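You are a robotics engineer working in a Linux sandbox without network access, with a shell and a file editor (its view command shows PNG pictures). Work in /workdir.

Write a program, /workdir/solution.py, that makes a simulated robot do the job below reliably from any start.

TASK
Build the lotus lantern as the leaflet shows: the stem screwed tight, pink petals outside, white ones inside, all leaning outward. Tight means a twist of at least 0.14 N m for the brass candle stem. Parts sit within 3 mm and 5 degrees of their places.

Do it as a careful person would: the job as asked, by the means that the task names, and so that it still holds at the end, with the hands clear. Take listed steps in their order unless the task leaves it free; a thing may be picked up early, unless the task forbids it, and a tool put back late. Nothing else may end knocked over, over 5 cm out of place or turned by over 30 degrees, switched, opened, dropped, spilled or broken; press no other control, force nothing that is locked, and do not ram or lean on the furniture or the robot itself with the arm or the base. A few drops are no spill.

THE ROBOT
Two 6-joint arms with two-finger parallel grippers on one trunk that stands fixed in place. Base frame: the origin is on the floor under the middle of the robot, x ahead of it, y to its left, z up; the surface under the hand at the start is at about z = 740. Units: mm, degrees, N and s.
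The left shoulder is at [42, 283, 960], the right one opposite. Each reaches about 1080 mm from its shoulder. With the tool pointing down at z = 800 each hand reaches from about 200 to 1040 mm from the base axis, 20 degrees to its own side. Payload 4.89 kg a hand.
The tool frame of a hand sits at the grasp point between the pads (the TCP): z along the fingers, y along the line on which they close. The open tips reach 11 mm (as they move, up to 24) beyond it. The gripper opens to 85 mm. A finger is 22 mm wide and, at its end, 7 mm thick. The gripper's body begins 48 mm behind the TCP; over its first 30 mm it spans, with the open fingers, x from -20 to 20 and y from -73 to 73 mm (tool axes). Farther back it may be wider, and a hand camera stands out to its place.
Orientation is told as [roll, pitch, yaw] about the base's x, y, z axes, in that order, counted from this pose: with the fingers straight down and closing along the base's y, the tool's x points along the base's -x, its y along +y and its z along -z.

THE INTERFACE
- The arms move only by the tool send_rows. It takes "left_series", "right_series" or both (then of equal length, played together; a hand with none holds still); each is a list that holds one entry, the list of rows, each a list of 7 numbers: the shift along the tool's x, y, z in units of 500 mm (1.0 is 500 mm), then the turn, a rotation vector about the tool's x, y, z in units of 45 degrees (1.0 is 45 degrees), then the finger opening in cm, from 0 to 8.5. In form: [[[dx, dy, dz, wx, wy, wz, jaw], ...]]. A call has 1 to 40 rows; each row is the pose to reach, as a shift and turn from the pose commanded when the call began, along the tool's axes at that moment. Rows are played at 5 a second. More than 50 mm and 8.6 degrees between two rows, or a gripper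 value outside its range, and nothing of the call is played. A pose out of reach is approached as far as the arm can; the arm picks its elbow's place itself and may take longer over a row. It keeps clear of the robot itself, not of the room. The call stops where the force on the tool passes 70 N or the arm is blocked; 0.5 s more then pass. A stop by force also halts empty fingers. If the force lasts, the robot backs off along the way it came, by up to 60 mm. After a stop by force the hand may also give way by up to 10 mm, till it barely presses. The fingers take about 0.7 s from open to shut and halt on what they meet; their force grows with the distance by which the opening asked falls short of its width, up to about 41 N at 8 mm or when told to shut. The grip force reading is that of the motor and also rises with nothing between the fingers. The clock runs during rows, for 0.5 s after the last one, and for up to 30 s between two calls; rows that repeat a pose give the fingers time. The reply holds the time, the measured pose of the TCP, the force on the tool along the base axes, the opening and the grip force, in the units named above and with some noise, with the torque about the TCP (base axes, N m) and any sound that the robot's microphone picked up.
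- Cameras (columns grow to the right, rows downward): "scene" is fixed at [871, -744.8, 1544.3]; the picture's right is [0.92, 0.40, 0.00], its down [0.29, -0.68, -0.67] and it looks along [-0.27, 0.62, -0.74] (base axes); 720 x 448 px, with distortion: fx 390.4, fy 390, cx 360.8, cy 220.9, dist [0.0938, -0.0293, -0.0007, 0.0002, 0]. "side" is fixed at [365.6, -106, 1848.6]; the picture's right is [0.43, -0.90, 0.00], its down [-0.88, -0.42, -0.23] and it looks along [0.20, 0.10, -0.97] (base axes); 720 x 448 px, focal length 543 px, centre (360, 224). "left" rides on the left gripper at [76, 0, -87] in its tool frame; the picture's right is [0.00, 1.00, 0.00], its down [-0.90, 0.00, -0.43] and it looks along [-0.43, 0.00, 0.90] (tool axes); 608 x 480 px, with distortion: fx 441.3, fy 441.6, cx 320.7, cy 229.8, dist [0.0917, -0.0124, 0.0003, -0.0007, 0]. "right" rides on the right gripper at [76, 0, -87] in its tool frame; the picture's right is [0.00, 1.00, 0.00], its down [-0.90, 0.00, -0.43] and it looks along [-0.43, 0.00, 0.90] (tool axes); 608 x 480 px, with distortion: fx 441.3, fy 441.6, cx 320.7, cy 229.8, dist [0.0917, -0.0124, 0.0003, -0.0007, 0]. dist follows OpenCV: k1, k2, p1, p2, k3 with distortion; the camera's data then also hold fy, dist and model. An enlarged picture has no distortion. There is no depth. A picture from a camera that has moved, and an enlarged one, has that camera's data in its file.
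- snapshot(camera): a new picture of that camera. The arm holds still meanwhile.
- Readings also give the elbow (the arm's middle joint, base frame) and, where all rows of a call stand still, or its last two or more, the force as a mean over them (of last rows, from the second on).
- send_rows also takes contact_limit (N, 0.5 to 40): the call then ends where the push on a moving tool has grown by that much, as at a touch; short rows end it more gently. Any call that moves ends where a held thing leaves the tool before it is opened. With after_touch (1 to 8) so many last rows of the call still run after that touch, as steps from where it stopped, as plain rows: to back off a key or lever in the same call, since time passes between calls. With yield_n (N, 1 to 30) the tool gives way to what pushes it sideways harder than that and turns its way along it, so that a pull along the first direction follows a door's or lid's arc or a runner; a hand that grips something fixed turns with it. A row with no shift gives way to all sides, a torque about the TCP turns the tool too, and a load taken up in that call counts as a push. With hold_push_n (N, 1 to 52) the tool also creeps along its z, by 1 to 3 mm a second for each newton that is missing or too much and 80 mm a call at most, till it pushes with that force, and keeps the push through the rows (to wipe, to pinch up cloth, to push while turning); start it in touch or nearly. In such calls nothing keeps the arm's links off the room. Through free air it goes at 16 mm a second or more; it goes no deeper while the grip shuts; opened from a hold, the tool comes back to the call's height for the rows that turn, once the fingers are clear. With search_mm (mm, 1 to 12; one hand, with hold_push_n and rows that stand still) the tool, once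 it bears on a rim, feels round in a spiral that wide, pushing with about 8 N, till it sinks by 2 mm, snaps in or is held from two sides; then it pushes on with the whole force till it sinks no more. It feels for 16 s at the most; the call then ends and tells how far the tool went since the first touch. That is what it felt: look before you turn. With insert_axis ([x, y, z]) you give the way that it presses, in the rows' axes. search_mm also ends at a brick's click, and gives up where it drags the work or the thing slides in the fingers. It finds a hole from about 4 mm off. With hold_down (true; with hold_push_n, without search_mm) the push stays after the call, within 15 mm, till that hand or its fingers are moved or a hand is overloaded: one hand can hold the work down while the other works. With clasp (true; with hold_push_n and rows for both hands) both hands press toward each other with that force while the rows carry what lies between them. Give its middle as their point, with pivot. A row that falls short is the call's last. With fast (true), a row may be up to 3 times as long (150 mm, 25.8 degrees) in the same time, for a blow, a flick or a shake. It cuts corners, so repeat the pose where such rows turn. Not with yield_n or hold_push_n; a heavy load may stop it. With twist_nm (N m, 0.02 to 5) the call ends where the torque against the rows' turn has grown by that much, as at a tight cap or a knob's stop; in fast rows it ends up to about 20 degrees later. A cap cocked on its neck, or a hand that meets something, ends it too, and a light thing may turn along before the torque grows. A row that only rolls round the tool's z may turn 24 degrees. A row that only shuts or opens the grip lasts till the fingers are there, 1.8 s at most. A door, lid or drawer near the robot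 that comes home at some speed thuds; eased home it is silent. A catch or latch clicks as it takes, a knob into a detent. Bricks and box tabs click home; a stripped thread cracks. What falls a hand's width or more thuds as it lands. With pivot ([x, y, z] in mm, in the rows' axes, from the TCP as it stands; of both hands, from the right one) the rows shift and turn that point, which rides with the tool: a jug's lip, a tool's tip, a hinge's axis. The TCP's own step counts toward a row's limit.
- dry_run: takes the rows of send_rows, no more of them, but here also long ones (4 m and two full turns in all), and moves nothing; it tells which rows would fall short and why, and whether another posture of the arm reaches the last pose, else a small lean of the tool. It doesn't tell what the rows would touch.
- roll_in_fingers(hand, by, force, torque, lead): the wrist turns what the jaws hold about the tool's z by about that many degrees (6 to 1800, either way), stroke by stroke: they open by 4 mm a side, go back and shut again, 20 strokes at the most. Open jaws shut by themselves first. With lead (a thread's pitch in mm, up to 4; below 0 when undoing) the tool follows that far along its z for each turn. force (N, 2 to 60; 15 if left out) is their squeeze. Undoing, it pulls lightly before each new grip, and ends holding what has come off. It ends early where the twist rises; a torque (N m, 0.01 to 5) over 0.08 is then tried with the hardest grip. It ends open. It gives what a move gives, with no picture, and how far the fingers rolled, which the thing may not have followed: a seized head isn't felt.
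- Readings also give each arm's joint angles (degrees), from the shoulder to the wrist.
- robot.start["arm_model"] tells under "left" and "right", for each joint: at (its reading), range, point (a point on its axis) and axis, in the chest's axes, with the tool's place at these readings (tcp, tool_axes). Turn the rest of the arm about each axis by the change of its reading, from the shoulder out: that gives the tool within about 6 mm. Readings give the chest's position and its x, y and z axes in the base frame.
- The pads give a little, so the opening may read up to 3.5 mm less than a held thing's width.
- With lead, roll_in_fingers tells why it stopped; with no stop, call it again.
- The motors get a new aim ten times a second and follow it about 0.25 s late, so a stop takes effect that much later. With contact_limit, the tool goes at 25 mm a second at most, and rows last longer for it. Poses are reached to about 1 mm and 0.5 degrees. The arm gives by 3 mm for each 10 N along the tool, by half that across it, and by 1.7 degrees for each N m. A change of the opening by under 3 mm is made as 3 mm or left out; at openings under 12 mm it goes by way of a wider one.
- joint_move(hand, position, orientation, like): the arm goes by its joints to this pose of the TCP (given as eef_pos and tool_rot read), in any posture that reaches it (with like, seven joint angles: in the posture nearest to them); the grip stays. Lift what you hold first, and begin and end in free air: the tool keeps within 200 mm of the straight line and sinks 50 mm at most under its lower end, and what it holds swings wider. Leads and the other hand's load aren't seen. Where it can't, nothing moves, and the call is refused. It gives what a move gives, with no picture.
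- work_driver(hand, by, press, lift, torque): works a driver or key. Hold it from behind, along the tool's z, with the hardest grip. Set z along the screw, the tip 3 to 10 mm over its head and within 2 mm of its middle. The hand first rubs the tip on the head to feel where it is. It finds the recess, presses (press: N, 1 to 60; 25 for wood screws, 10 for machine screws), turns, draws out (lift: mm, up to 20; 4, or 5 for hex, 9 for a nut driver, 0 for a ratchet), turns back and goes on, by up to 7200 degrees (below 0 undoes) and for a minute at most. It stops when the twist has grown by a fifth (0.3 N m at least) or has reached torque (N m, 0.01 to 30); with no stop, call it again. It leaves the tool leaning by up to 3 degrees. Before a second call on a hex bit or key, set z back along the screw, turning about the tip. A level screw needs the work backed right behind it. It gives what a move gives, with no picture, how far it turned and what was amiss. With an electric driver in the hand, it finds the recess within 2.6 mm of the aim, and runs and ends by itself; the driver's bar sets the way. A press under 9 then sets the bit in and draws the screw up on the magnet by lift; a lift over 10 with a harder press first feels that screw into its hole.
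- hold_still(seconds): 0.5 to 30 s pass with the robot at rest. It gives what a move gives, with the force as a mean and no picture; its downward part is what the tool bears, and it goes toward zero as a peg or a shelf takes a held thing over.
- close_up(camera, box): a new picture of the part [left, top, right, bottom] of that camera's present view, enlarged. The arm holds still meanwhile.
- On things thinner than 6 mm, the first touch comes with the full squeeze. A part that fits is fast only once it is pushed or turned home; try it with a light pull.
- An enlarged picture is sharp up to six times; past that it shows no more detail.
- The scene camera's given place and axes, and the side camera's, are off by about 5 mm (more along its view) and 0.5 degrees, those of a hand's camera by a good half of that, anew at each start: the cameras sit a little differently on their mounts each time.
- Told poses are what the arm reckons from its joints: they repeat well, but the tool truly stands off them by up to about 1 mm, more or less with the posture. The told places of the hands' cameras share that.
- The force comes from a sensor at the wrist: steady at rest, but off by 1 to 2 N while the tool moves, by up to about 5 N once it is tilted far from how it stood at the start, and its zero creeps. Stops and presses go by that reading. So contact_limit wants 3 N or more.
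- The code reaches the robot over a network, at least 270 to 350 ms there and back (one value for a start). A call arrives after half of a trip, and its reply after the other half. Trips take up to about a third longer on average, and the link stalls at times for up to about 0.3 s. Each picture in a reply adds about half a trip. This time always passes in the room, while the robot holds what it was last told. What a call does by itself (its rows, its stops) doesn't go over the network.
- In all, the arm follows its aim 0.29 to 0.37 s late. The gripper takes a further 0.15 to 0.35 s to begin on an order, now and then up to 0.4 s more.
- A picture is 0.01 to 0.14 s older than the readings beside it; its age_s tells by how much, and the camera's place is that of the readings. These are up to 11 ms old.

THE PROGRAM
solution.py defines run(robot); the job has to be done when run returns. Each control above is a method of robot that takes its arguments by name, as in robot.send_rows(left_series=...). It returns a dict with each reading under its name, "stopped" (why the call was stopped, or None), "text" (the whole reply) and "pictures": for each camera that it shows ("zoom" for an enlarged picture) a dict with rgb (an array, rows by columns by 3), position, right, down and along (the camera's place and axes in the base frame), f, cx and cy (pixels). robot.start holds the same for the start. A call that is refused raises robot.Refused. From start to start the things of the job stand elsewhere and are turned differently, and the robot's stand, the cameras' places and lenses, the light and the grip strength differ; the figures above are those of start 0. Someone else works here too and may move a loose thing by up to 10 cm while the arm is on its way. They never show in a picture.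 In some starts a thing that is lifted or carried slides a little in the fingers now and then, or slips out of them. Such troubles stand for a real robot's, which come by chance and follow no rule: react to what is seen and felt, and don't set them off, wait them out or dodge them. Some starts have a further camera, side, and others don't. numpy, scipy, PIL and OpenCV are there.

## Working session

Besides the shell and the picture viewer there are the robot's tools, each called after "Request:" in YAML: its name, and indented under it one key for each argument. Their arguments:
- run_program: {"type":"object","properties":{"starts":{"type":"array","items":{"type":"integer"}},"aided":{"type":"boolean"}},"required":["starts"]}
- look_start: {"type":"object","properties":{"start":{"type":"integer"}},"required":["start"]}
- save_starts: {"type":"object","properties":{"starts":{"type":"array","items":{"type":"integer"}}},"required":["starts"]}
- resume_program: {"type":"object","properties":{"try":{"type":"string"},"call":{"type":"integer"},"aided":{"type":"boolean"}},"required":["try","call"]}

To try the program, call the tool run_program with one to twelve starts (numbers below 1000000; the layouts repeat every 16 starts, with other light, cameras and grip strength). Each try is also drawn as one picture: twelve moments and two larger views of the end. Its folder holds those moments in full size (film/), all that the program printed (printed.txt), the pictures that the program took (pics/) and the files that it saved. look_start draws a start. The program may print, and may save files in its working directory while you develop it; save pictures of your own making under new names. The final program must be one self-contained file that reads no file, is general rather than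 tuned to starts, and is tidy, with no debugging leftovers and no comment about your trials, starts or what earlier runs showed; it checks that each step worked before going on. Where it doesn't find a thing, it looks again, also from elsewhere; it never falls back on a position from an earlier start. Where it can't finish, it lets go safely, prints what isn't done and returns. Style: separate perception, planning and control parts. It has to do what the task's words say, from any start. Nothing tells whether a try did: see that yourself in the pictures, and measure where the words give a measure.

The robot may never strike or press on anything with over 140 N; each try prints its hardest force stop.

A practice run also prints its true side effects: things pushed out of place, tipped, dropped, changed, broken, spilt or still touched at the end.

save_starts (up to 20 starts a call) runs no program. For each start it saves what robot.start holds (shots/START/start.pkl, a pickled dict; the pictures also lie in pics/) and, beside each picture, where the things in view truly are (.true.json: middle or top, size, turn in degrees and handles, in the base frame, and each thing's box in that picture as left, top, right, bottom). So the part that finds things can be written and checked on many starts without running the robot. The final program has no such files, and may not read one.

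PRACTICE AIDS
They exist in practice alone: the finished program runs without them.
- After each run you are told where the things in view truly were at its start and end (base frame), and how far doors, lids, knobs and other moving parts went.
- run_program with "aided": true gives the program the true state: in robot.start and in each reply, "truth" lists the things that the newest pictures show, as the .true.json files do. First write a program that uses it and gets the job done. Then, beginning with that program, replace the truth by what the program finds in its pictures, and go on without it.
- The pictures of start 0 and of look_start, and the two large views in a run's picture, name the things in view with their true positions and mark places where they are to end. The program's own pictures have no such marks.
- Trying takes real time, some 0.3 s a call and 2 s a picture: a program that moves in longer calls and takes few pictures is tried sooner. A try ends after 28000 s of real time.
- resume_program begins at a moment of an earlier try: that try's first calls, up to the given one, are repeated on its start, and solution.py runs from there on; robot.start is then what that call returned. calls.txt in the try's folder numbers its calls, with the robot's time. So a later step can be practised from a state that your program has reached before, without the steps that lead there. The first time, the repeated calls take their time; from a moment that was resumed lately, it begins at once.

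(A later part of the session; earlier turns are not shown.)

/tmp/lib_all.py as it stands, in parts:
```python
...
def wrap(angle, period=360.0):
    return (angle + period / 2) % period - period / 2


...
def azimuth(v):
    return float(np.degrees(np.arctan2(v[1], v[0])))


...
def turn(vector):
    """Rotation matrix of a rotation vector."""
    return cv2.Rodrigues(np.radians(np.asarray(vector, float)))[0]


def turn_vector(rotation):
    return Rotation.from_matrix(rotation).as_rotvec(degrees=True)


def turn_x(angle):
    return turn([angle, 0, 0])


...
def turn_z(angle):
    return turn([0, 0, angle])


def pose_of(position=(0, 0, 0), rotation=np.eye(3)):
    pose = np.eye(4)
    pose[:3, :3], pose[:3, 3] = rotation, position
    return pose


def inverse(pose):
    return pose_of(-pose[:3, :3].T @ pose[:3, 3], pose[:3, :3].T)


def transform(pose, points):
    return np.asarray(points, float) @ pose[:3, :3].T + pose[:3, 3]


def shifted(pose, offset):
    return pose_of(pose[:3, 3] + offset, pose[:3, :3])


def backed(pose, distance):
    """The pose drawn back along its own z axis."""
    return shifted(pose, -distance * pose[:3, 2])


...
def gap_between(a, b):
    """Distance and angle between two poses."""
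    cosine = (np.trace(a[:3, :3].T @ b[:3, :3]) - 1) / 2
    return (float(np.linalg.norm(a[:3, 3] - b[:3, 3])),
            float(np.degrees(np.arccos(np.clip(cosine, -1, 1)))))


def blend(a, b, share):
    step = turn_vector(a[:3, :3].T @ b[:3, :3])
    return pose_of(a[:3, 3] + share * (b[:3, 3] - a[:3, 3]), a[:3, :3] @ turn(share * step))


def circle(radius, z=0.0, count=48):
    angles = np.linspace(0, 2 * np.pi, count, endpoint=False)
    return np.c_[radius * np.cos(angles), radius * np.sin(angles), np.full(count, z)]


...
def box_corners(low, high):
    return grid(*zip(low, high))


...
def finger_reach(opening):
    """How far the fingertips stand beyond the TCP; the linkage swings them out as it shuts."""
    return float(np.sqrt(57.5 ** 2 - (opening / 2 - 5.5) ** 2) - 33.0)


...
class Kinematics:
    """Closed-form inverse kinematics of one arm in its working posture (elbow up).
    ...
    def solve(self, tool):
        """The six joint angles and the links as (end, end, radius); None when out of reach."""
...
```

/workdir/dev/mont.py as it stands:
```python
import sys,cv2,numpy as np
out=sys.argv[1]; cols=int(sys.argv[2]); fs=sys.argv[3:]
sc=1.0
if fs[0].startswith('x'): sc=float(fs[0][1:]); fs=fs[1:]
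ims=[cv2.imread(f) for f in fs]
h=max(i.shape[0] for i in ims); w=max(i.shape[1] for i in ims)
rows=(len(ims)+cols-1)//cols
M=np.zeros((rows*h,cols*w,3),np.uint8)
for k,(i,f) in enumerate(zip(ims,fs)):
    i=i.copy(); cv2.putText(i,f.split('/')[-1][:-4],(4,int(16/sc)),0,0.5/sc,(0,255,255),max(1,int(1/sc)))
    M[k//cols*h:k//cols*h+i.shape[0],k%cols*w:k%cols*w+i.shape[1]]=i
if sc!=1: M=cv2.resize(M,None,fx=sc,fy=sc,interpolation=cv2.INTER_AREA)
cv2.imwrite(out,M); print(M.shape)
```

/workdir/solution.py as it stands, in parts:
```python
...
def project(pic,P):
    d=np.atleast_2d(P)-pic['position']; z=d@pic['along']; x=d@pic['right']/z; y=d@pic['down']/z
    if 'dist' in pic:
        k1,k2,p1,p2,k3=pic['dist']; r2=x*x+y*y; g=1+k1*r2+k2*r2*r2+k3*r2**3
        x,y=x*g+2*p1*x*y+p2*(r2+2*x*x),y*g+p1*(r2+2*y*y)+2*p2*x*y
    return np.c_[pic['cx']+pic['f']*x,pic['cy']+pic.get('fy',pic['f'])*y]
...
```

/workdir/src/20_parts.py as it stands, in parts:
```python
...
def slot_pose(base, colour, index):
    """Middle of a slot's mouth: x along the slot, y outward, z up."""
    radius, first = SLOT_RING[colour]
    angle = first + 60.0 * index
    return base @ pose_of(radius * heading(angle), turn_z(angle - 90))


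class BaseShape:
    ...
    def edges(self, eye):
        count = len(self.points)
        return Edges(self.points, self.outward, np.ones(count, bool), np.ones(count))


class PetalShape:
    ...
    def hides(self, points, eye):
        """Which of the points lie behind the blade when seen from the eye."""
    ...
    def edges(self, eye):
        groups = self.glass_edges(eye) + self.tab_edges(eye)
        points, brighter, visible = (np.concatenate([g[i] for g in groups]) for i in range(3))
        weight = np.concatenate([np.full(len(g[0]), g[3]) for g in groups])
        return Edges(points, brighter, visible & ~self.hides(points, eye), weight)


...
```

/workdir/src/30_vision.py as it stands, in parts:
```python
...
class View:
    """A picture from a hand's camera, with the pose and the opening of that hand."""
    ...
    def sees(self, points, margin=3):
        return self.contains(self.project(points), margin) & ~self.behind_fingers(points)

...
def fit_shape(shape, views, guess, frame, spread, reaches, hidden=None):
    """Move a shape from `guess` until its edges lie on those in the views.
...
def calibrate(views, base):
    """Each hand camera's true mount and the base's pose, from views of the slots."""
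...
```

```bash
cd /workdir; cat > src/50_body.py <<'E'

# ======================================================================================
# Control: moving the arms and taking pictures
# ======================================================================================

ROW_SHIFT, ROW_TURN, ROWS_PER_CALL = 46.0, 8.2, 40


class Setback(Exception):
    """A step went wrong in a way that a new look and a new try may mend."""


def path_to(start, goal, step=ROW_SHIFT):
    """Evenly spaced poses from `start` (left out) to `goal`."""
    distance, angle = gap_between(start, goal)
    count = int(max(1, np.ceil(distance / step), np.ceil(angle / ROW_TURN)))
    return [blend(start, goal, (k + 1) / count) for k in range(count)]


class Arm:
    """What is known of one arm: where it is told to be, where it is, and what it feels."""

    def __init__(self, hand, start):
        self.hand = hand
        self.kinematics = Kinematics(hand, start["arm_model"][hand],
                                     np.array(start["chest position"], float))
        self.mount = CAMERA_MOUNT
        self.read(start)
        self.aim = self.tool
        self.opening = min(self.width, WIDE_OPEN)

    def read(self, reply):
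        angles = Rotation.from_euler("xyz", reply[self.hand + "_tool_rot"], degrees=True)
        self.tool = pose_of(reply[self.hand + "_eef_pos"], angles.as_matrix() @ TOOL_DOWN)
        self.width = float(reply[self.hand + "_width"])
        self.force = np.array(reply[self.hand + "_ft_force"], float)
        self.torque = np.array(reply[self.hand + "_ft_torque"], float)

    def row(self, pose, opening):
        step = inverse(self.aim) @ pose
        return [*map(float, step[:3, 3] / 500), *map(float, turn_vector(step[:3, :3]) / 45),
                float(np.clip(opening, 0, WIDE_OPEN)) / 10]


class Body:
    """The robot's controls in terms of poses."""

    def __init__(self, robot):
        self.robot = robot
        self.arms = {hand: Arm(hand, robot.start) for hand in HANDS}
        self.reply = robot.start

    def take_in(self, reply):
        self.reply = reply
        for arm in self.arms.values():
            arm.read(reply)

    def play(self, paths, openings=None, settle=0, **options):
        """Lead the hands along their paths together.  Returns why the robot stopped, if it did."""
        length = max(map(len, paths.values())) + settle
        paths = {hand: path + path[-1:] * (length - len(path)) for hand, path in paths.items()}
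        for hand, opening in (openings or {}).items():
            self.arms[hand].opening = opening
        done = 0
        while done < length:
            count = min(self.rows_that_fit(hand, path[done:]) for hand, path in paths.items())
            series = {hand + "_series": [[self.arms[hand].row(pose, self.arms[hand].opening)
                                          for pose in path[done:done + count]]]
                      for hand, path in paths.items()}
            self.take_in(self.robot.send_rows(**series, **options))
            done += count
            stopped = self.reply["stopped"]
            for hand, path in paths.items():
                arm = self.arms[hand]
                distance, angle = gap_between(arm.tool, path[done - 1])
                if distance > 8 or angle > 4:
                    stopped = stopped or "fell short"
            for hand, path in paths.items():
                self.arms[hand].aim = self.arms[hand].tool if stopped else path[done - 1]
            if stopped:
                return stopped
        return None

    def rows_that_fit(self, hand, path):
        """How many of these poses one call can take; a row can't turn by more than half a turn."""
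        fits = [gap_between(self.arms[hand].aim, pose)[1] < 172 for pose in path[:ROWS_PER_CALL]]
        return (fits + [False]).index(False)

    def move(self, hand, goal, opening=None, step=ROW_SHIFT, settle=0, **options):
        return self.play({hand: path_to(self.arms[hand].aim, goal, step)},
                         None if opening is None else {hand: opening}, settle, **options)

    def set_fingers(self, hand, opening):
        """Shut or open the fingers, and tell how wide they then stand."""
        self.move(hand, self.arms[hand].aim, opening)
        return self.arms[hand].width

    def wait(self, seconds=0.5):
        self.take_in(self.robot.hold_still(seconds=seconds))

    def look(self, hand, points=None):
        """A picture from a hand's camera; given points, an enlarged one that holds them all."""
        arm = self.arms[hand]
        if points is None:
            picture = self.robot.snapshot(camera=hand)["pictures"][hand]
        else:
            picture = self.robot.close_up(camera=hand,
                                          box=self.frame_for(hand, points))["pictures"]["zoom"]
        axes = Rotation.from_matrix(np.c_[picture["right"], picture["down"], picture["along"]])
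        tool = pose_of(arm.tool[:3, 3], axes.as_matrix() @ CAMERA_MOUNT[:3, :3].T)
        return View(picture, hand, tool, min(arm.width + 1, WIDE_OPEN), arm.mount)

    def frame_for(self, hand, points):
        arm = self.arms[hand]
        whole = View(self.robot.start["pictures"][hand], hand, arm.tool, arm.width, arm.mount)
        pixels = np.clip(whole.project(points), 0, whole.size)
        low, high = pixels.min(axis=0), pixels.max(axis=0)
        size = whole.size * np.clip(np.max((high - low) / whole.size), 0.2, 1.0)
        corner = np.clip((low + high - size) / 2, 0, whole.size - size)
        return [int(v) for v in np.r_[corner, corner + size]]
E
cat > dev/build.sh <<'E'
#!/bin/bash
# usage: dev/build.sh [extra files] -> solution.py
cd /workdir
python3 - "$@" <<'P'
import glob,sys
parts=[open(f).read().strip('\n') for f in sorted(glob.glob('src/*.py'))+sys.argv[1:]]
open('solution.py','w').write('\n\n\n'.join(parts)+'\n')
P
python3 -m py_compile solution.py && wc -l solution.py
E
chmod +x dev/build.sh
cat > dev/xl.py <<'E'
import pickle
np.set_printoptions(precision=2,suppress=True,linewidth=170)
def look_pose(target,az,el,dist,mount=CAMERA_MOUNT):
    a,e=np.radians([az,el]); z=np.array([np.cos(a)*np.cos(e),np.sin(a)*np.cos(e),-np.sin(e)]); y=np.array([np.cos(a)*np.sin(e),np.sin(a)*np.sin(e),np.cos(e)])
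    return pose_of(np.array(target)-z*dist,np.c_[np.cross(y,z),y,z])@inverse(mount)
def down(p,yaw=0): return pose_of(p,turn_z(yaw)@TOOL_DOWN)
def draw(view,shape,pose,im=None,k=1):
    if im is None: im=cv2.resize(view.rgb[:,:,::-1],None,fx=k,fy=k,interpolation=cv2.INTER_CUBIC)
    e=shape.edges(transform(inverse(pose),view.eye)); P=transform(pose,e.points); ok=e.visible&view.sees(P)
    for p,w in zip(view.project(P)[ok],e.weight[ok]):
        cv2.circle(im,tuple((((p+.5)*k-.5)*16).astype(int)),14,(255,0,0) if w==1 else (0,255,0) if w<.5 else (0,0,255),-1,cv2.LINE_AA,4)
    return im
def save(name,view,extra=None):
    cv2.imwrite(name+'.png',view.rgb[:,:,::-1]); pickle.dump((dict(view.__dict__),extra),open(name+'.pkl','wb'))
def truth_of(robot):
    return [t for t in robot.start['truth']]
def rep(b,hand,tag):
    a=b.arms[hand]; print('%s t=%.0f'%(tag,b.reply['time_s']),a.tool[:3,3],turn_vector(a.tool[:3,:3]@TOOL_DOWN),'w',a.width,b.reply[hand+'_grip_force'],'F',a.force,'T',a.torque,b.reply['stopped'] or '')
def calib(b,base,hands=HANDS):
    views=[]
    for h in hands:
        home=b.arms[h].aim
        for az,el,d in ((0,64.5,280),(70,80,240),(-70,55,240)):
            b.move(h,look_pose(base[:3,3],az,el,d),settle=2)
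            views.append(b.look(h,transform(base,circle(88))))
        b.move(h,home)
    m,base,n=calibrate(views,base)
    for h in hands: b.arms[h].mount=m[h]
    print('calib',n,base[:3,3],azimuth(base[:3,0]),[(v[:3,3],turn_vector(CAMERA_MOUNT[:3,:3].T@v[:3,:3])) for v in m.values()])
    pickle.dump((m,base),open('calib.pkl','wb'))
    return base
def see_base(b,h,base,name=None):
    v=b.look(h,transform(base,circle(90)))
    f=fit_shape(BASE,[v],base,base,[5,5,.2,.01,.01,5],(5,3,2,1,.6))
    print('base',f.pose[:3,3],azimuth(f.pose[:3,0]),f.support)
    if name: save(name,v)
    return f.pose
E
cat > dev/x1.py <<'E'
def run(robot):
    b=Body(robot); R=b.arms['right']; L=b.arms['left']
    b.play({'left':path_to(L.aim,down([520,380,1000])),'right':path_to(R.aim,down([520,-400,1000]))})
    base=calib(b,pose_of([703,-14,763],turn_z(96)))
    c=base[:3,3]
    s=np.array([451,-251,776.])
    b.move('right',down(s+[0,0,60])); b.move('right',down(s+[0,0,10]),70,step=15); rep(b,'right','at stem')
    b.set_fingers('right',50); rep(b,'right','grip')
    b.move('right',down(s+[0,0,90]),step=20,settle=2); rep(b,'right','lifted')
    v=b.look('right'); save('stem_held',v)
    b.move('right',down([c[0],c[1],840]),settle=2); rep(b,'right','over')
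    b.move('left',look_pose(c+[0,0,20],-90,25,300),settle=2); save('stem_side0',b.look('left',c+box_corners([-40,-40,-5],[40,40,70])))
    b.move('right',down([c[0],c[1],800]),step=2,contact_limit=4); rep(b,'right','touch'); print(b.reply['text'][:300])
    b.wait(); rep(b,'right','wait')
    save('stem_side1',b.look('left',c+box_corners([-40,-40,-5],[40,40,70])))
    for k in range(6):
        r=robot.roll_in_fingers(hand='right',by=360,force=20,torque=0.18,lead=1.5); b.take_in(r); R.aim=R.tool; R.opening=R.width
        rep(b,'right','roll'); print([l for l in r['text'].split('\n') if not l.startswith(('left_','right_','chest','truth'))][:4], [k for k in r if not k.startswith(('left','right'))])
        save('stem_side%d'%(k+2),b.look('left',c+box_corners([-40,-40,-5],[40,40,70])))
        base=see_base(b,'left',base)
    b.set_fingers('right',75); b.move('right',shifted(R.aim,[0,0,100]))
    save('stem_done',b.look('left',c+box_corners([-40,-40,-5],[40,40,70])))
E
dev/build.sh dev/xl.py dev/x1.py; python3 -c "
import pickle
s=pickle.load(open('shots/0/start.pkl','rb')); print(s.keys())"
```

```text
758 solution.py
dict_keys(['stopped', 'text', 'time_s', 'left_eef_pos', 'left_tool_rot', 'left_ft_force', 'left_ft_torque', 'left_width', 'left_grip_force', 'left_joint angles', 'left_elbow', 'right_eef_pos', 'right_tool_rot', 'right_ft_force', 'right_ft_torque', 'right_width', 'right_grip_force', 'right_joint angles', 'right_elbow', 'chest position', 'chest axes', 'pictures', 'arm_model'])
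```

Request:
run_program:
  starts: [0]
  aided: true

```text
start 0: the program ran to its end; ended at 198 s after 47 calls; force stops 0; side effects: none; picture: runs/009_start0/film.png
truly, at the start (base frame, mm): lantern base middle [703.0, -14.0, 756.0], turned 96.0 degrees; amber glass liner middle [779.0, 142.0, 748.0], turned 57.0 degrees; tall tealight middle [456.0, -327.0, 750.0], turned -15.0 degrees; pink petal middle [661.0, 338.0, 752.0], turned 120.0 degrees; pink petal middle [821.0, 291.0, 742.0], turned -153.0 degrees; pink petal middle [445.0, 22.0, 742.0], turned -72.0 degrees; pink petal middle [466.0, 183.0, 742.0], turned -22.0 degrees; pink petal middle [449.0, 302.0, 742.0], turned 119.0 degrees; pink petal middle [547.0, 342.0, 752.0], turned 118.0 degrees; white petal middle [537.0, 11.0, 746.0], turned -92.0 degrees; white petal middle [467.0, -433.0, 746.0], turned 84.0 degrees; white petal middle [577.0, -534.0, 746.0], turned 105.0 degrees; white petal middle [767.0, -272.0, 746.0], turned 170.0 degrees; white petal middle [514.0, -105.0, 746.0], turned 7.0 degrees; white petal middle [653.0, -176.0, 746.0], turned 152.0 degrees; brass candle stem middle [451.0, -251.0, 758.0], turned -130.0 degrees
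truly, at the end (base frame, mm): lantern base middle [703.0, -14.0, 756.0], turned 88.0 degrees; amber glass liner middle [779.0, 142.0, 748.0], turned 57.0 degrees; tall tealight middle [456.0, -327.0, 750.0], turned -15.0 degrees; pink petal middle [661.0, 338.0, 752.0], turned 120.0 degrees; pink petal middle [821.0, 291.0, 742.0], turned -153.0 degrees; pink petal middle [445.0, 22.0, 742.0], turned -72.0 degrees; pink petal middle [466.0, 183.0, 742.0], turned -22.0 degrees; pink petal middle [449.0, 302.0, 742.0], turned 119.0 degrees; pink petal middle [547.0, 342.0, 752.0], turned 118.0 degrees; white petal middle [537.0, 11.0, 746.0], turned -92.0 degrees; white petal middle [467.0, -433.0, 746.0], turned 84.0 degrees; white petal middle [577.0, -534.0, 746.0], turned 105.0 degrees; white petal middle [767.0, -272.0, 746.0], turned 170.0 degrees; white petal middle [514.0, -105.0, 746.0], turned 7.0 degrees; white petal middle [653.0, -176.0, 746.0], turned 152.0 degrees; brass candle stem middle [703.0, -14.0, 782.0], turned -133.0 degrees
0.9 -3.9] T [-0.15  0.01  0.01] 
roll t=84 [702.5 -15.  813.1] [ 0.2 -0.1 -0.2] w 68.6 0.1 F [-0.2  0.  -0.2] T [-0.02 -0.05  0.  ] 
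['time_s: 84.4', 'fingers rolled: 360.0', 'strokes: 4'] ['stopped', 'text', 'time_s', 'chest position', 'chest axes', 'fingers rolled', 'strokes', 'truth', 'pictures']
base [702.85 -15.07 763.24] 95.55951484136897 0.8224850378254503
roll t=115 [702.5 -14.9 812.3] [ 0.5 -0.1  0. ] w 68.6 0.0 F [0.4 0.1 0.2] T [-0.03  0.07  0.  ] 
['time_s: 115.2', 'fingers rolled: 360.0', 'strokes: 4'] ['stopped', 'text', 'time_s', 'chest position', 'chest axes', 'fingers rolled', 'strokes', 'truth', 'pictures']
base [702.85 -15.   763.33] 95.54853120739811 0.8239013334919495
roll t=154 [703.  -15.  811.7] [ 0.51 -0.28  5.6 ] w 67.9 0.0 F [ 0.   0.6 -0.3] T [-0.1  -0.01  0.  ] the twist at the wrist rose to the torque asked for
['time_s: 153.8', 'fingers rolled: 312.0', 'strokes: 5', 'stopped: the twist at the wrist rose to the torque asked for'] ['stopped', 'text', 'time_s', 'chest position', 'chest axes', 'fingers rolled', 'strokes', 'truth', 'pictures']
base [702.79 -15.04 763.35] 95.55153323258506 0.8009957343264654
roll t=167 [702.8 -15.  811.8] [ 0.41 -0.18  4.6 ] w 69.0 0.0 F [ 0.2 -0.2 -0.4] T [0.04 0.03 0.  ] the twist at the wrist rose to the torque asked for
['time_s: 167.2', 'fingers rolled: 0.0', 'strokes: 2', 'stopped: the twist at the wrist rose to the torque asked for'] ['stopped', 'text', 'time_s', 'chest position', 'chest axes', 'fingers rolled', 'strokes', 'truth', 'pictures']
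base [702.63 -15.02 763.33] 93.50509618996213 0.800208392989359
roll t=180 [702.9 -15.  811.9] [ 0.41 -0.19  3.2 ] w 68.6 0.2 F [-0.2  0.5  0. ] T [-0.09 -0.03  0.  ] the twist at the wrist rose to the torque asked for
['time_s: 180.5', 'fingers rolled: 1.0', 'strokes: 2', 'stopped: the twist at the wrist rose to the torque asked for'] ['stopped', 'text', 'time_s', 'chest position', 'chest axes', 'fingers rolled', 'strokes', 'truth', 'pictures']
base [702.68 -14.98 763.34] 90.75951026100982 0.8007715075175806
roll t=194 [702.7 -14.7 812.2] [ 0.6  -0.29  1.8 ] w 68.6 0.1 F [-0.1  0.6 -0.3] T [-0.1  -0.03 -0.01] the twist at the wrist rose to the torque asked for
['time_s: 194.1', 'fingers rolled: 1.0', 'strokes: 2', 'stopped: the twist at the wrist rose to the torque asked for'] ['stopped', 'text', 'time_s', 'chest position', 'chest axes', 'fingers rolled', 'strokes', 'truth', 'pictures']
base [702.75 -14.64 763.33] 88.21345369058781 0.7931674037160624
```

```bash
cd /workdir; cat runs/009_start0/printed.txt | head -30; python3 dev/mont.py v/m.png 4 x0.6 runs/009_start0/stem_held.png runs/009_start0/stem_side{0,1,2,3,4,7}.png runs/009_start0/stem_done.png
```

```text
calib 6 [703.05 -14.77 763.  ] 95.61682475103575 [(array([ 76.34,  -3.14, -82.6 ]), array([-0.17,  0.11, -0.1 ])), (array([ 75.  ,   1.79, -83.54]), array([0.15, 0.07, 0.2 ]))]
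at stem t=38 [ 451.  -251.1  786.3] [-0.2 -0.1 -0.2] w 70.6 0.1 F [-0.4  0.3  0. ] T [-0.04 -0.04  0.01] 
grip t=40 [ 450.9 -251.1  786.3] [-0.3 -0.1 -0.2] w 55.0 19.7 F [-0.5  0.5  0.1] T [-0.07 -0.06  0.01] 
lifted t=42 [ 450.6 -250.6  866. ] [-0.3  0.  -0.2] w 55.0 19.8 F [ 0.4  0.9 -1.7] T [-0.12  0.06 -0.01] 
over t=45 [702.8 -14.6 839.6] [0.  0.  0.2] w 55.0 20.2 F [ 0.5  0.2 -1.8] T [-0.04  0.06  0.  ] 
touch t=53 [702.9 -14.9 814.4] [-0.1  0.1  0.2] w 55.0 19.3 F [ 0.2  0.9 -3.2] T [-0.15  0.01  0.01] stopped in row 15 (right hand): the force on the tool changed by as much as was asked; the commanded pose now lies on the row's line, as far along as the tool got
time_s: 53.2
left_eef_pos: [702.5, 144.0, 891.7]
left_tool_rot: [0.0, -39.5, -89.8]
left_ft_force: [-1.8, 0.3, -1.6]
left_ft_torque: [-0.18, -0.17, 0.15]
left_width: 85.0
left_grip_force: 0.1
left_joint angles: [-1.1, 32.5, 0.0, 95.0, 126.8, 50.5, -91.1]
left_elbow: [288.8, 417.0, 1317.9]
right_eef_
wait t=54 [702.9 -14.9 814.4] [-0.1  0.1  0.2] w 55.0 19.6 F [ 0.   0.9 -3.9] T [-0.15  0.01  0.01] 
roll t=84 [702.5 -15.  813.1] [ 0.2 -0.1 -0.2] w 68.6 0.1 F [-0.2  0.  -0.2] T [-0.02 -0.05  0.  ] 
['time_s: 84.4', 'fingers rolled: 360.0', 'strokes: 4'] ['stopped', 'text', 'time_s', 'chest position', 'chest axes', 'fingers rolled', 'strokes', 'truth', 'pictures']
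base [702.85 -15.07 763.24] 95.55951484136897 0.8224850378254503
roll t=115 [702.5 -14.9 812.3] [ 0.5 -0.1  0. ] w 68.6 0.0 F [0.4 0.1 0.2] T [-0.03  0.07  0.  ] 
['time_s: 115.2', 'fingers rolled: 360.0', 'strokes: 4'] ['stopped', 'text', 'time_s', 'chest position', 'chest axes', 'fingers rolled', 'strokes', 'truth', 'pictures']
base [702.85 -15.   763.33] 95.54853120739811 0.8239013334919495
roll t=154 [703.  -15.  811.7] [ 0.51 -0.28  5.6 ] w 67.9 0.0 F [ 0.   0.6 -0.3] T [-0.1  -0.01  0.  ] the twist at the wrist rose to the torque asked for
['time_s: 153.8', 'fingers rolled: 312.0', 'strokes: 5', 'stopped: the twist at the wrist rose to the torque asked for'] ['stopped', 'text', 'time_s', 'chest position', 'chest axes', 'fingers rolled', 'strokes', 'truth', 'pictures']
base [702.79 -15.04 763.35] 95.55153323258506 0.8009957343264654
roll t=167 [702.8 -15.  811.8] [ 0.41 -0.18  4.6 ] w 69.0 0.0 F [ 0.2 -0.2 -0.4] T [0.04 0.03 0.  ] the twist at the wrist rose to the torque asked for
['time_s: 167.2', 'fingers rolled: 0.0', 'strokes: 2', 'stopped: the twist at the wrist rose to the torque asked for'] ['stopped', 'text', 'time_s', 'chest position', 'chest axes', 'fingers rolled', 'strokes', 'truth', 'pictures']
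base [702.63 -15.02 763.33] 93.50509618996213 0.800208392989359
roll t=180 [702.9 -15.  811.9] [ 0.41 -0.19  3.2 ] w 68.6 0.2 F [-0.2  0.5  0. ] T [-0.09 -0.03  0.  ] the twist at the wrist rose to the torque asked for
(576, 1459, 3)
```

View /workdir/v/m.png

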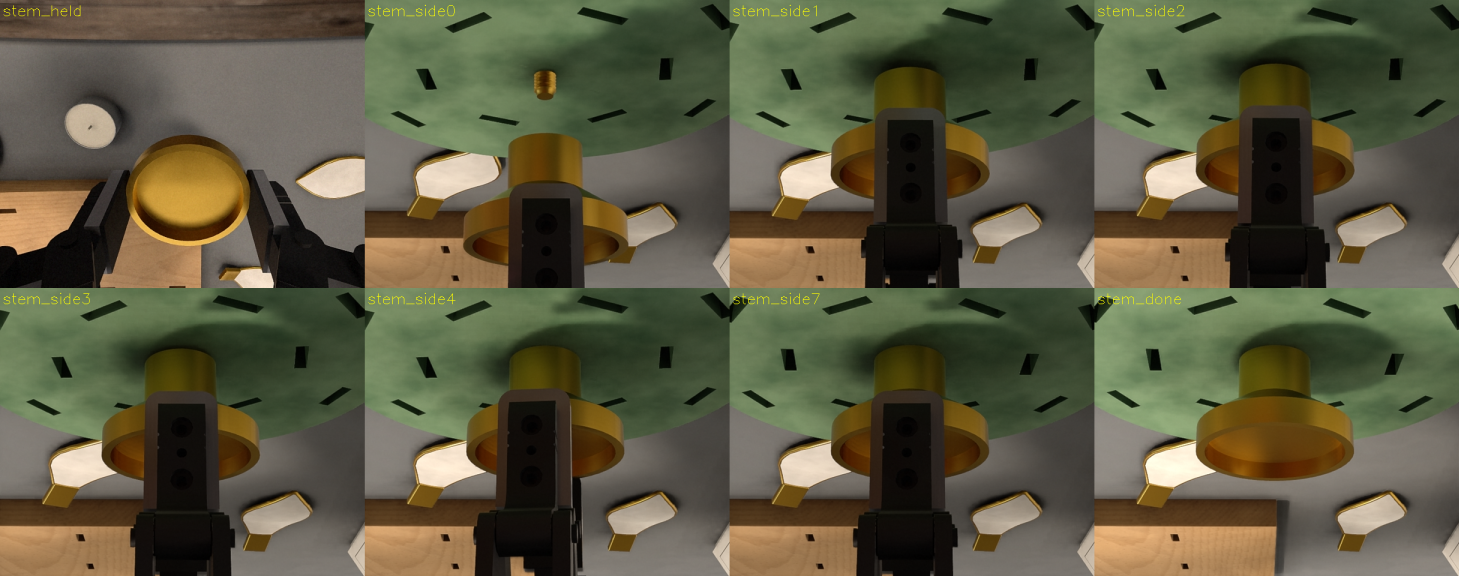

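```bash
cd /workdir; tail -5 runs/009_start0/calls.txt; cat >> dev/xl.py <<'E'
class Proxy:
    def __init__(s,robot,n):
        s.robot=robot; s.start=pickle.load(open('/workdir/shots/%d/start.pkl'%n,'rb')); s.start.update({k:v for k,v in robot.hold_still(seconds=0.5).items() if k!='pictures'})
    def __getattr__(s,k): return getattr(s.robot,k)
def resumed(robot,n,cal):
    b=Body(Proxy(robot,n)); m,base=pickle.load(open('/workdir/runs/%s/calib.pkl'%cal,'rb'))
    for h in HANDS: b.arms[h].mount=m[h]
    return b,base
def truth_pose(colour,c,yaw,phi):
    ctr=np.array([0,69/2-1.75,75/2]) if colour=='pink' else np.array([0,25/2-1.75,93/2])
    R=turn_z(yaw)@turn_x(phi); return pose_of(np.array(c)-R@ctr,R)
def edge_grip(colour,beta,deeper):
    # tool pose in the petal frame: y across, camera (tool +x) on the inner side (-y)
    z=np.array([0,np.sin(np.radians(beta)),-np.cos(np.radians(beta))]); x=np.array([0,-np.cos(np.radians(beta)),-np.sin(np.radians(beta))])
    S=PETAL[colour]
    return pose_of(S.waist-z*(finger_reach(S.width)-deeper),np.c_[x,np.cross(z,x),z])
def rpy(p): return Rotation.from_matrix(p[:3,:3]).as_euler('xyz',degrees=True)
def go(b,h,goal,**kw):
    # go by the wrist roll that stays inside the joint range
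    a=b.arms[h]; path=path_to(a.aim,goal); j=[a.kinematics.solve(p) for p in [a.aim]+path]
    j7=np.array([q[0][5] for q in j])
    if np.abs(np.diff(j7)).max()>90:
        k=np.abs(np.diff(j7)).argmax(); mid=blend(a.aim,goal,.5)@pose_of(rotation=turn_z(180))
        b.move(h,mid)
    r=b.move(h,goal,**kw)
    if r: rep(b,h,'STOP '+r[:30])
    return r
E
cat > dev/x2.py <<'E'
def run(robot):
    b,base=resumed(robot,0,'009_start0'); R=b.arms['right']; L=b.arms['left']
    base=base@pose_of(rotation=turn_z(-7.4))
    base=see_base(b,'left',base); c=base[:3,3]
    b.move('right',down([c[0],c[1],811]),70,step=15); b.set_fingers('right',0); rep(b,'right','grip')
    for k in range(8):
        b.move('right',R.aim@pose_of(rotation=turn_z(.7))); rep(b,'right','turn')
    base=see_base(b,'left',base)
    b.set_fingers('right',75); b.move('right',shifted(R.aim,[0,0,100]))
    go(b,'left',down([520,380,1000]))
    go(b,'right',down([520,-300,950]))
    # liner
    s=np.array([779,142,756.])
    go(b,'left',down(s+[0,0,80],90),opening=62); b.move('left',down(s+[0,0,21.4-6],90),step=15); b.set_fingers('left',43); rep(b,'left','liner')
    b.move('left',down(s+[0,0,110],90),step=20,settle=2); save('liner_held',b.look('left'))
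    go(b,'left',down([c[0],c[1],840],90),settle=1)
    b.move('left',down([c[0],c[1],810],90),step=2,contact_limit=3); rep(b,'left','liner touch'); save('liner_in',b.look('left'))
    b.set_fingers('left',60); b.move('left',shifted(L.aim,[0,0,60]),settle=2);  save('liner_done',b.look('left',c+box_corners([-35,-35,20],[35,35,50])))
    go(b,'left',down([520,380,1000]))
    s=np.array([456,-327,760.])
    go(b,'right',down(s+[0,0,80]),opening=55); b.move('right',down(s+[0,0,22.9-6]),step=15); b.set_fingers('right',34); rep(b,'right','tea')
    b.move('right',down(s+[0,0,120]),step=20,settle=2); save('tea_held',b.look('right'))
    go(b,'right',down([c[0],c[1],850]),settle=1)
    b.move('right',down([c[0],c[1],815]),step=2,contact_limit=3); rep(b,'right','tea touch'); save('tea_in',b.look('right'))
    b.set_fingers('right',50); b.move('right',shifted(R.aim,[0,0,60]),settle=2);  save('tea_done',b.look('right',c+box_corners([-35,-35,20],[35,35,60])))
    go(b,'right',down([520,-300,1000]))
    # pink petal
    S=PETAL['pink']; P=truth_pose('pink',[466,183,742],-22,-48)
    G=edge_grip('pink',-20,10)
    go(b,'left',backed(P@G,70),opening=85,settle=2); v=b.look('left',transform(P,S.cloud*1.15))
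    f=fit_shape(S,[v],P,pose_of(transform(P,S.waist)),[5,5,.5,1,1,5],(4,3,2,1,.6)); print(f.support,f.values); cv2.imwrite('pink_table.png',draw(v,S,f.pose)); P=f.pose
    b.move('left',P@G,68,step=15,contact_limit=4); rep(b,'left','at pink')
    b.set_fingers('left',0); rep(b,'left','pink')
    b.move('left',shifted(L.aim,[0,0,100]),step=20)
    H=pose_of([520,120,930],turn_z(90)@turn_x(0))
    go(b,'left',H@G,settle=2); rep(b,'left','held')
    v=b.look('left'); save('in0',v); v=b.look('left',transform(H,S.cloud*1.1)); save('in1',v,G)
    f=fit_shape(S,[v],v.tool@inverse(G),v.tool,[3,.5,3,2,5,2],(4,3,2,1,.6)); print(f.support,f.values); cv2.imwrite('pink_hand.png',draw(v,S,f.pose))
    t=transform(H,[0,20,35])
    for i,(az,el) in enumerate([(90,25),(90,10),(60,15),(120,15),(45,25),(135,25)]):
        go(b,'right',look_pose(t,az,el,290),settle=2); save('out%d'%i,b.look('right',t+box_corners([-40]*3,[40]*3)),(v.tool,G))
E
dev/build.sh dev/xl.py dev/x2.py
```

```text
43 194.3 s close_up
44 194.8 s close_up
45 196.4 s send_rows
46 197.9 s send_rows
47 198.1 s close_up
804 solution.py
```

Request:
resume_program:
  try: "009_start0"
  call: 47
  aided: true

```text
start 0: the program ran to its end; ended at 304 s after 62 calls; force stops 0; side effects: none; picture: runs/010_start0/film.png
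truly, at the start (base frame, mm): lantern base middle [703.0, -14.0, 756.0], turned 96.0 degrees; amber glass liner middle [779.0, 142.0, 748.0], turned 57.0 degrees; tall tealight middle [456.0, -327.0, 750.0], turned -15.0 degrees; pink petal middle [661.0, 338.0, 752.0], turned 120.0 degrees; pink petal middle [821.0, 291.0, 742.0], turned -153.0 degrees; pink petal middle [445.0, 22.0, 742.0], turned -72.0 degrees; pink petal middle [466.0, 183.0, 742.0], turned -22.0 degrees; pink petal middle [449.0, 302.0, 742.0], turned 119.0 degrees; pink petal middle [547.0, 342.0, 752.0], turned 118.0 degrees; white petal middle [537.0, 11.0, 746.0], turned -92.0 degrees; white petal middle [467.0, -433.0, 746.0], turned 84.0 degrees; white petal middle [577.0, -534.0, 746.0], turned 105.0 degrees; white petal middle [767.0, -272.0, 746.0], turned 170.0 degrees; white petal middle [514.0, -105.0, 746.0], turned 7.0 degrees; white petal middle [653.0, -176.0, 746.0], turned 152.0 degrees; brass candle stem middle [451.0, -251.0, 758.0], turned -130.0 degrees
truly, at the end (base frame, mm): lantern base middle [703.0, -14.0, 756.0], turned 88.0 degrees; amber glass liner middle [703.0, -14.0, 802.0], turned 57.0 degrees; tall tealight middle [703.0, -14.0, 810.0], turned -15.0 degrees; pink petal middle [661.0, 338.0, 752.0], turned 120.0 degrees; pink petal middle [821.0, 291.0, 742.0], turned -153.0 degrees; pink petal middle [445.0, 22.0, 742.0], turned -72.0 degrees; pink petal middle [466.0, 183.0, 742.0], turned -22.0 degrees; pink petal middle [449.0, 302.0, 742.0], turned 119.0 degrees; pink petal middle [547.0, 342.0, 752.0], turned 118.0 degrees; white petal middle [537.0, 11.0, 746.0], turned -92.0 degrees; white petal middle [467.0, -433.0, 746.0], turned 84.0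 degrees; white petal middle [577.0, -534.0, 746.0], turned 105.0 degrees; white petal middle [767.0, -272.0, 746.0], turned 170.0 degrees; white petal middle [514.0, -105.0, 746.0], turned 7.0 degrees; white petal middle [653.0, -176.0, 746.0], turned 152.0 degrees; brass candle stem middle [703.0, -14.0, 782.0], turned -138.0 degrees
base [702.97 -14.71 763.22] 88.11250703510598 0.8004892594460737
grip t=204 [703.  -14.3 810.7] [-0.  -0.1 -0.2] w 55.0 39.9 F [0.3 0.3 0.2] T [-0.05  0.02  0.  ] 
turn t=206 [703.  -14.3 810.7] [-0.  -0.1 -0.2] w 55.0 39.9 F [ 0.6  0.  -0.2] T [-0.04  0.06  0.23] 
turn t=207 [703.  -14.3 810.7] [-0.  -0.1 -0.8] w 55.0 39.5 F [ 0.1  0.1 -0.2] T [-0.04  0.    0.24] 
turn t=208 [703.  -14.3 810.7] [-0.  -0.1 -2. ] w 55.0 40.2 F [ 0.2  0.1 -0.1] T [-0.04 -0.01  0.24] 
turn t=209 [703.  -14.3 810.7] [-0.  -0.1 -2.5] w 55.0 39.5 F [ 0.2  0.  -0.4] T [-0.04  0.    0.24] 
turn t=210 [703.  -14.3 810.7] [-0.  -0.1 -3.2] w 55.0 39.3 F [ 0.2 -0.4  0.6] T [0.01 0.   0.23] 
turn t=211 [703.  -14.3 810.7] [-0.  -0.1 -3.8] w 55.0 39.8 F [-0.1  0.  -0.1] T [-0.04 -0.06  0.25] 
turn t=212 [703.  -14.3 810.7] [-0.  -0.1 -4.1] w 55.0 40.1 F [-0.9  0.  -0.1] T [-0.04 -0.16  0.51] 
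turn t=213 [703.  -14.3 810.7] [-0.  -0.1 -4.7] w 55.0 39.3 F [-1.2 -0.3  0.6] T [-0.03 -0.11  0.58] 
base [702.9  -14.64 763.3 ] 87.6067210852176 0.803211452269274
liner t=229 [779.1 141.4 771.2] [-0.08 -0.08 90.  ] w 46.8 16.2 F [ 0.  -0.2  0.4] T [0.02 0.02 0.02] 
liner touch t=237 [702.9 -14.5 825.2] [-0.08 -0.08 90.  ] w 46.8 15.7 F [ 0.3 -0.2  0.7] T [0.01 0.05 0.02] stopped in row 10 (left hand): the force on the tool changed by as much as was asked; the commanded pose now lies on the row's line, as far along as the tool got
tea t=249 [ 455.8 -327.1  777.1] [-0.2  0.  -0.1] w 37.8 12.2 F [-0.3  0.5  0.6] T [-0.07 -0.07  0.  ] 
tea touch t=258 [702.9 -14.3 837.3] [-0.2  0.  -0.1] w 37.8 12.3 F [0.1 0.3 0.9] T [-0.05  0.03  0.01] stopped in row 8 (right hand): the force on the tool changed by as much as was asked; the commanded pose now lies on the row's line, as far along as the tool got
0.6134960112018549 [ 0.12 -0.08  0.42  0.36  0.08  0.4 ]
at pink t=270 [493.6 252.2 781.1] [-39.99  59.29  59.51] w 68.2 0.0 F [-1.9 -0.1 -0.7] T [-0.06 -0.05  0.18] stopped in row 2 (left hand): the force on the tool changed by as much as was asked; the commanded pose now lies on the row's line, as far along as the tool got
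pink t=272 [493.6 252.3 781.2] [-39.99  59.29  59.51] w 0.0 32.7 F [-2.   0.3 -0.7] T [-0.07 -0.07  0.22] 
held t=284 [488.3 121.2 989.4] [  31.26    0.   -177.27] w 0.0 33.1 F [-0.6  1.1 -0.2] T [-0.18 -0.09 -0.02] 
0.11273976291160175 [-3.15 -0.07 -1.1   0.29 -4.1   0.01]
```

```bash
cd /workdir; cat runs/010_start0/calls.txt | sed -n '45,110p' | tr '\n' ';'; python3 dev/mont.py v/m.png 4 x0.6 runs/010_start0/{liner_held,liner_in,liner_done,tea_held,tea_in,tea_done,pink_table,in0}.png
```

```text
45 196.4 s send_rows;46 197.9 s send_rows;47 198.1 s close_up;48 199.6 s hold_still;49 199.8 s close_up;50 202.3 s send_rows;51 204.5 s send_rows;52 205.6 s send_rows;53 206.7 s send_rows;54 207.7 s send_rows;55 208.8 s send_rows;56 209.8 s send_rows;57 210.9 s send_rows;58 212.0 s send_rows;59 213.0 s send_rows;60 213.3 s close_up;61 214.9 s send_rows;62 216.4 s send_rows;63 219.7 s send_rows;64 222.2 s send_rows;65 225.2 s send_rows;66 227.1 s send_rows;67 229.2 s send_rows;68 231.5 s send_rows;69 231.7 s snapshot;70 233.9 s send_rows;71 236.7 s send_rows;72 237.0 s snapshot;73 238.6 s send_rows;74 240.3 s send_rows;75 240.5 s close_up;76 244.6 s send_rows;77 246.1 s send_rows;78 247.9 s send_rows;79 249.4 s send_rows;80 251.8 s send_rows;81 252.1 s snapshot;82 255.1 s send_rows;83 257.5 s send_rows;84 257.8 s snapshot;85 259.4 s send_rows;86 261.1 s send_rows;87 261.4 s close_up;88 264.0 s send_rows;89 268.5 s send_rows;90 268.8 s close_up;91 270.4 s send_rows;92 272.5 s send_rows;93 274.3 s send_rows;94 278.8 s send_rows;95 283.6 s send_rows;96 283.9 s snapshot;97 284.4 s close_up;98 288.2 s send_rows;99 288.5 s close_up;100 290.3 s send_rows;101 290.6 s close_up;102 292.8 s send_rows;103 293.1 s close_up;104 296.1 s send_rows;105 296.4 s close_up;106 299.8 s send_rows;107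 300.1 s close_up;108 303.7 s send_rows;109 304.0 s close_up;(576, 1459, 3)
```

View /workdir/v/m.png

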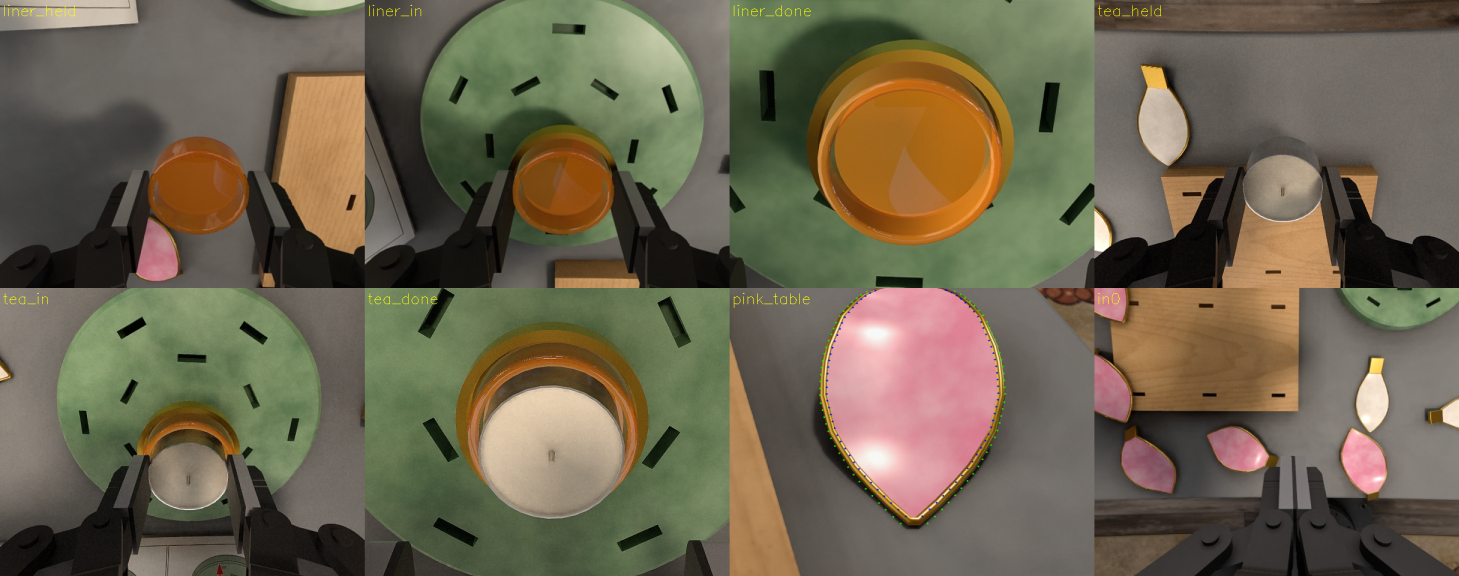

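```bash
cd /workdir; python3 - <<'E'
s=open('dev/xl.py').read()
s=s.replace("z=np.array([0,np.sin(np.radians(beta)),-np.cos(np.radians(beta))]); x=np.array([0,-np.cos(np.radians(beta)),-np.sin(np.radians(beta))])","z=np.array([0,-np.sin(np.radians(beta)),-np.cos(np.radians(beta))]); x=np.array([0,-np.cos(np.radians(beta)),np.sin(np.radians(beta))])")
open('dev/xl.py','w').write(s)
E
cat > dev/x3.py <<'E'
def run(robot):
    b,base=resumed(robot,0,'009_start0'); R=b.arms['right']; L=b.arms['left']
    base=base@pose_of(rotation=turn_z(-8))
    S=PETAL['pink']; P=truth_pose('pink',[466,183,742],-22,-48)
    G=edge_grip('pink',-20,9)
    go(b,'left',backed(P@G,70),opening=85,settle=2); v=b.look('left',transform(P,S.cloud*1.15))
    f=fit_shape(S,[v],P,pose_of(transform(P,S.waist)),[5,5,.5,1,1,5],(4,3,2,1,.6)); print(f.support,f.values); cv2.imwrite('pink_table.png',draw(v,S,f.pose)); P=f.pose
    b.set_fingers('left',68)
    b.move('left',backed(P@G,12)); b.move('left',P@G,step=4,contact_limit=4); rep(b,'left','at pink')
    b.set_fingers('left',0); rep(b,'left','pink')
    b.move('left',shifted(L.aim,[0,0,100]),step=20)
    H=pose_of([560,100,930],turn_z(180)@turn_x(0))
    go(b,'left',H@G,settle=2); rep(b,'left','held')
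    v=b.look('left'); save('in0',v); v=b.look('left',transform(H,S.cloud*1.1)); save('in1',v,G)
    f=fit_shape(S,[v],v.tool@inverse(G),v.tool,[3,.5,3,2,5,2],(4,3,2,1,.6)); print(f.support,f.values); cv2.imwrite('pink_hand.png',draw(v,S,f.pose))
    t=transform(H,[0,20,35])
    for i,(az,el) in enumerate([(90,25),(90,5),(60,15),(30,15),(0,25),(120,15)]):
        go(b,'right',look_pose(t,az,el,290),settle=2); save('out%d'%i,b.look('right',t+box_corners([-40]*3,[40]*3)),(v.tool,G))
    go(b,'right',look_pose(t,60,15,290))
    go(b,'right',down([520,-300,1000]))
    held=inverse(v.tool)@f.pose
    slots=[slot_pose(base,'pink',i) for i in range(6)]
    i=int(np.argmin([abs(wrap(azimuth(s[:3,1])-90)) for s in slots])); slot=slots[i]
    go(b,'left',shifted(slot,[0,0,70])@inverse(held)); b.move('left',shifted(slot,[0,0,5])@inverse(held),step=20,settle=2)
    v=b.look('left'); save('hover',v)
    f=fit_shape(S,[v],v.tool@held,v.tool,[3,.5,3,2,5,2],(2,1,.6)); print(f.support,f.values)
    hid=lambda pts,eye:S.hides(transform(inverse(f.pose),pts),transform(inverse(f.pose),eye))
    g=fit_shape(BASE,[v],base,base,[3,3,.2,.01,.01,3],(3,2,1,.6),hid); print(g.support,g.values)
    cv2.imwrite('hover_fit.png',draw(v,BASE,g.pose,draw(v,S,f.pose,k=2),k=2))
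    slot=slot_pose(g.pose,'pink',i); held=inverse(v.tool)@f.pose
    for k in range(5):
        b.move('left',shifted(slot,[0,0,6-3*(k%2)])@inverse(held),settle=1)
        e=(inverse(slot)@L.tool@held)[:3,3]; print(e)
        if np.abs(e[:2]).max()<.25: break
    b.move('left',shifted(slot,[0,0,-22])@inverse(held),step=1.5,contact_limit=3); rep(b,'left','ins'); print((inverse(slot)@L.tool@held)[:3,3])
    b.wait(); rep(b,'left','ins')
    v=b.look('left'); save('inserted',v)
    f=fit_shape(S,[v],v.tool@held,v.tool,[3,.5,3,2,5,2],(3,2,1,.6)); print(f.support,f.values,(inverse(slot)@f.pose)[:3,3],rpy(inverse(slot)@f.pose))
E
dev/build.sh dev/xl.py dev/x3.py
```

```text
801 solution.py
```

Request:
resume_program:
  try: "010_start0"
  call: 88
  aided: true

```text
start 0: the program ran to its end; ended at 322 s after 33 calls; force stops 0; side effects: lotus pink3 is still touched; picture: runs/011_start0/film.png
truly, at the start (base frame, mm): lantern base middle [703.0, -14.0, 756.0], turned 96.0 degrees; amber glass liner middle [779.0, 142.0, 748.0], turned 57.0 degrees; tall tealight middle [456.0, -327.0, 750.0], turned -15.0 degrees; pink petal middle [661.0, 338.0, 752.0], turned 120.0 degrees; pink petal middle [821.0, 291.0, 742.0], turned -153.0 degrees; pink petal middle [445.0, 22.0, 742.0], turned -72.0 degrees; pink petal middle [466.0, 183.0, 742.0], turned -22.0 degrees; pink petal middle [449.0, 302.0, 742.0], turned 119.0 degrees; pink petal middle [547.0, 342.0, 752.0], turned 118.0 degrees; white petal middle [537.0, 11.0, 746.0], turned -92.0 degrees; white petal middle [467.0, -433.0, 746.0], turned 84.0 degrees; white petal middle [577.0, -534.0, 746.0], turned 105.0 degrees; white petal middle [767.0, -272.0, 746.0], turned 170.0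 degrees; white petal middle [514.0, -105.0, 746.0], turned 7.0 degrees; white petal middle [653.0, -176.0, 746.0], turned 152.0 degrees; brass candle stem middle [451.0, -251.0, 758.0], turned -130.0 degrees
truly, at the end (base frame, mm): lantern base middle [703.0, -14.0, 756.0], turned 88.0 degrees; amber glass liner middle [785.0, 143.0, 748.0], turned 56.0 degrees; tall tealight middle [703.0, -14.0, 804.0], turned -15.0 degrees; pink petal middle [661.0, 338.0, 752.0], turned 120.0 degrees; pink petal middle [821.0, 291.0, 742.0], turned -153.0 degrees; pink petal middle [445.0, 22.0, 742.0], turned -72.0 degrees; pink petal middle [707.0, 87.0, 788.0], turned -3.0 degrees; pink petal middle [449.0, 302.0, 742.0], turned 119.0 degrees; pink petal middle [547.0, 342.0, 752.0], turned 118.0 degrees; white petal middle [537.0, 11.0, 746.0], turned -92.0 degrees; white petal middle [467.0, -433.0, 746.0], turned 84.0 degrees; white petal middle [577.0, -534.0, 746.0], turned 105.0 degrees; white petal middle [767.0, -272.0, 746.0], turned 170.0 degrees; white petal middle [514.0, -105.0, 746.0], turned 7.0 degrees; white petal middle [653.0, -176.0, 746.0], turned 152.0 degrees; brass candle stem middle [703.0, -14.0, 782.0], turned -138.0 degrees
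0.7122741621148994 [-0.17 -0.46  1.27  0.54 -0.59  0.48]
at pink t=272 [470.2 193.3 764.8] [-16.67  23.69  66.96] w 67.9 0.1 F [-0.1 -0.3 -0.2] T [ 0.02  0.01 -0.01] 
pink t=274 [470.3 193.5 764.9] [-16.67  23.69  66.96] w 53.4 40.7 F [-0.5  0.   0.3] T [ 0.01 -0.04  0.03] 
held t=282 [559.9  75.  991. ] [-15.46 -15.77 -88.98] w 53.0 40.5 F [-0.4 -0.1 -1. ] T [-0.05 -0.03  0.02] 
0.7977553838647262 [-1.1  -0.26  0.28 -0.05 -2.65  3.32]
0.7832559972823621 [ 0.04  0.15 -0.1  -0.32  0.22 -0.43]
0.8453359099943567 [ 1.04 -0.04 -0.02 -0.    0.    0.01]
[-0.2   0.25  6.48]
ins t=320 [707.3  78.1 811.2] [ 12.95 -14.7   89.54] w 53.0 40.5 F [0.9 0.3 1.8] T [-0.09  0.15  0.07] stopped in row 15 (left hand): the force on the tool changed by as much as was asked; the commanded pose now lies on the row's line, as far along as the tool got
[  0.21  -0.14 -12.52]
ins t=322 [707.3  78.1 811.2] [ 12.95 -14.7   89.54] w 53.0 40.7 F [0.9 0.3 1.3] T [-0.07  0.11  0.06] 
0.7457918419339276 [-0.09 -0.13  0.02 -0.49  0.17  0.23] [ -0.25  -0.22 -12.43] [-0.13  0.69 -0.17]
```

```bash
cd /workdir; python3 dev/mont.py v/m.png 4 x0.6 runs/011_start0/{pink_table,in0,pink_hand,out0,out1,out2,out3,out4,out5,hover,inserted}.png; cat runs/011_start0/calls.txt | sed -n '86,125p' | tr '\n' ';'
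```

```text
(864, 1459, 3)
86 260.3 s send_rows;87 260.5 s close_up;88 263.2 s send_rows;89 264.4 s hold_still;90 267.5 s send_rows;91 267.8 s close_up;92 269.4 s send_rows;93 270.7 s send_rows;94 272.2 s send_rows;95 274.4 s send_rows;96 276.3 s send_rows;97 281.5 s send_rows;98 281.8 s snapshot;99 282.2 s close_up;100 286.1 s send_rows;101 286.4 s close_up;102 288.4 s send_rows;103 288.7 s close_up;104 290.9 s send_rows;105 291.2 s close_up;106 293.4 s send_rows;107 293.7 s close_up;108 295.9 s send_rows;109 296.1 s close_up;110 300.6 s send_rows;111 300.8 s close_up;112 303.5 s send_rows;113 306.3 s send_rows;114 309.6 s send_rows;115 312.9 s send_rows;116 314.9 s send_rows;117 315.2 s snapshot;118 316.7 s send_rows;119 320.5 s send_rows;120 321.8 s hold_still;121 322.1 s snapshot;
```

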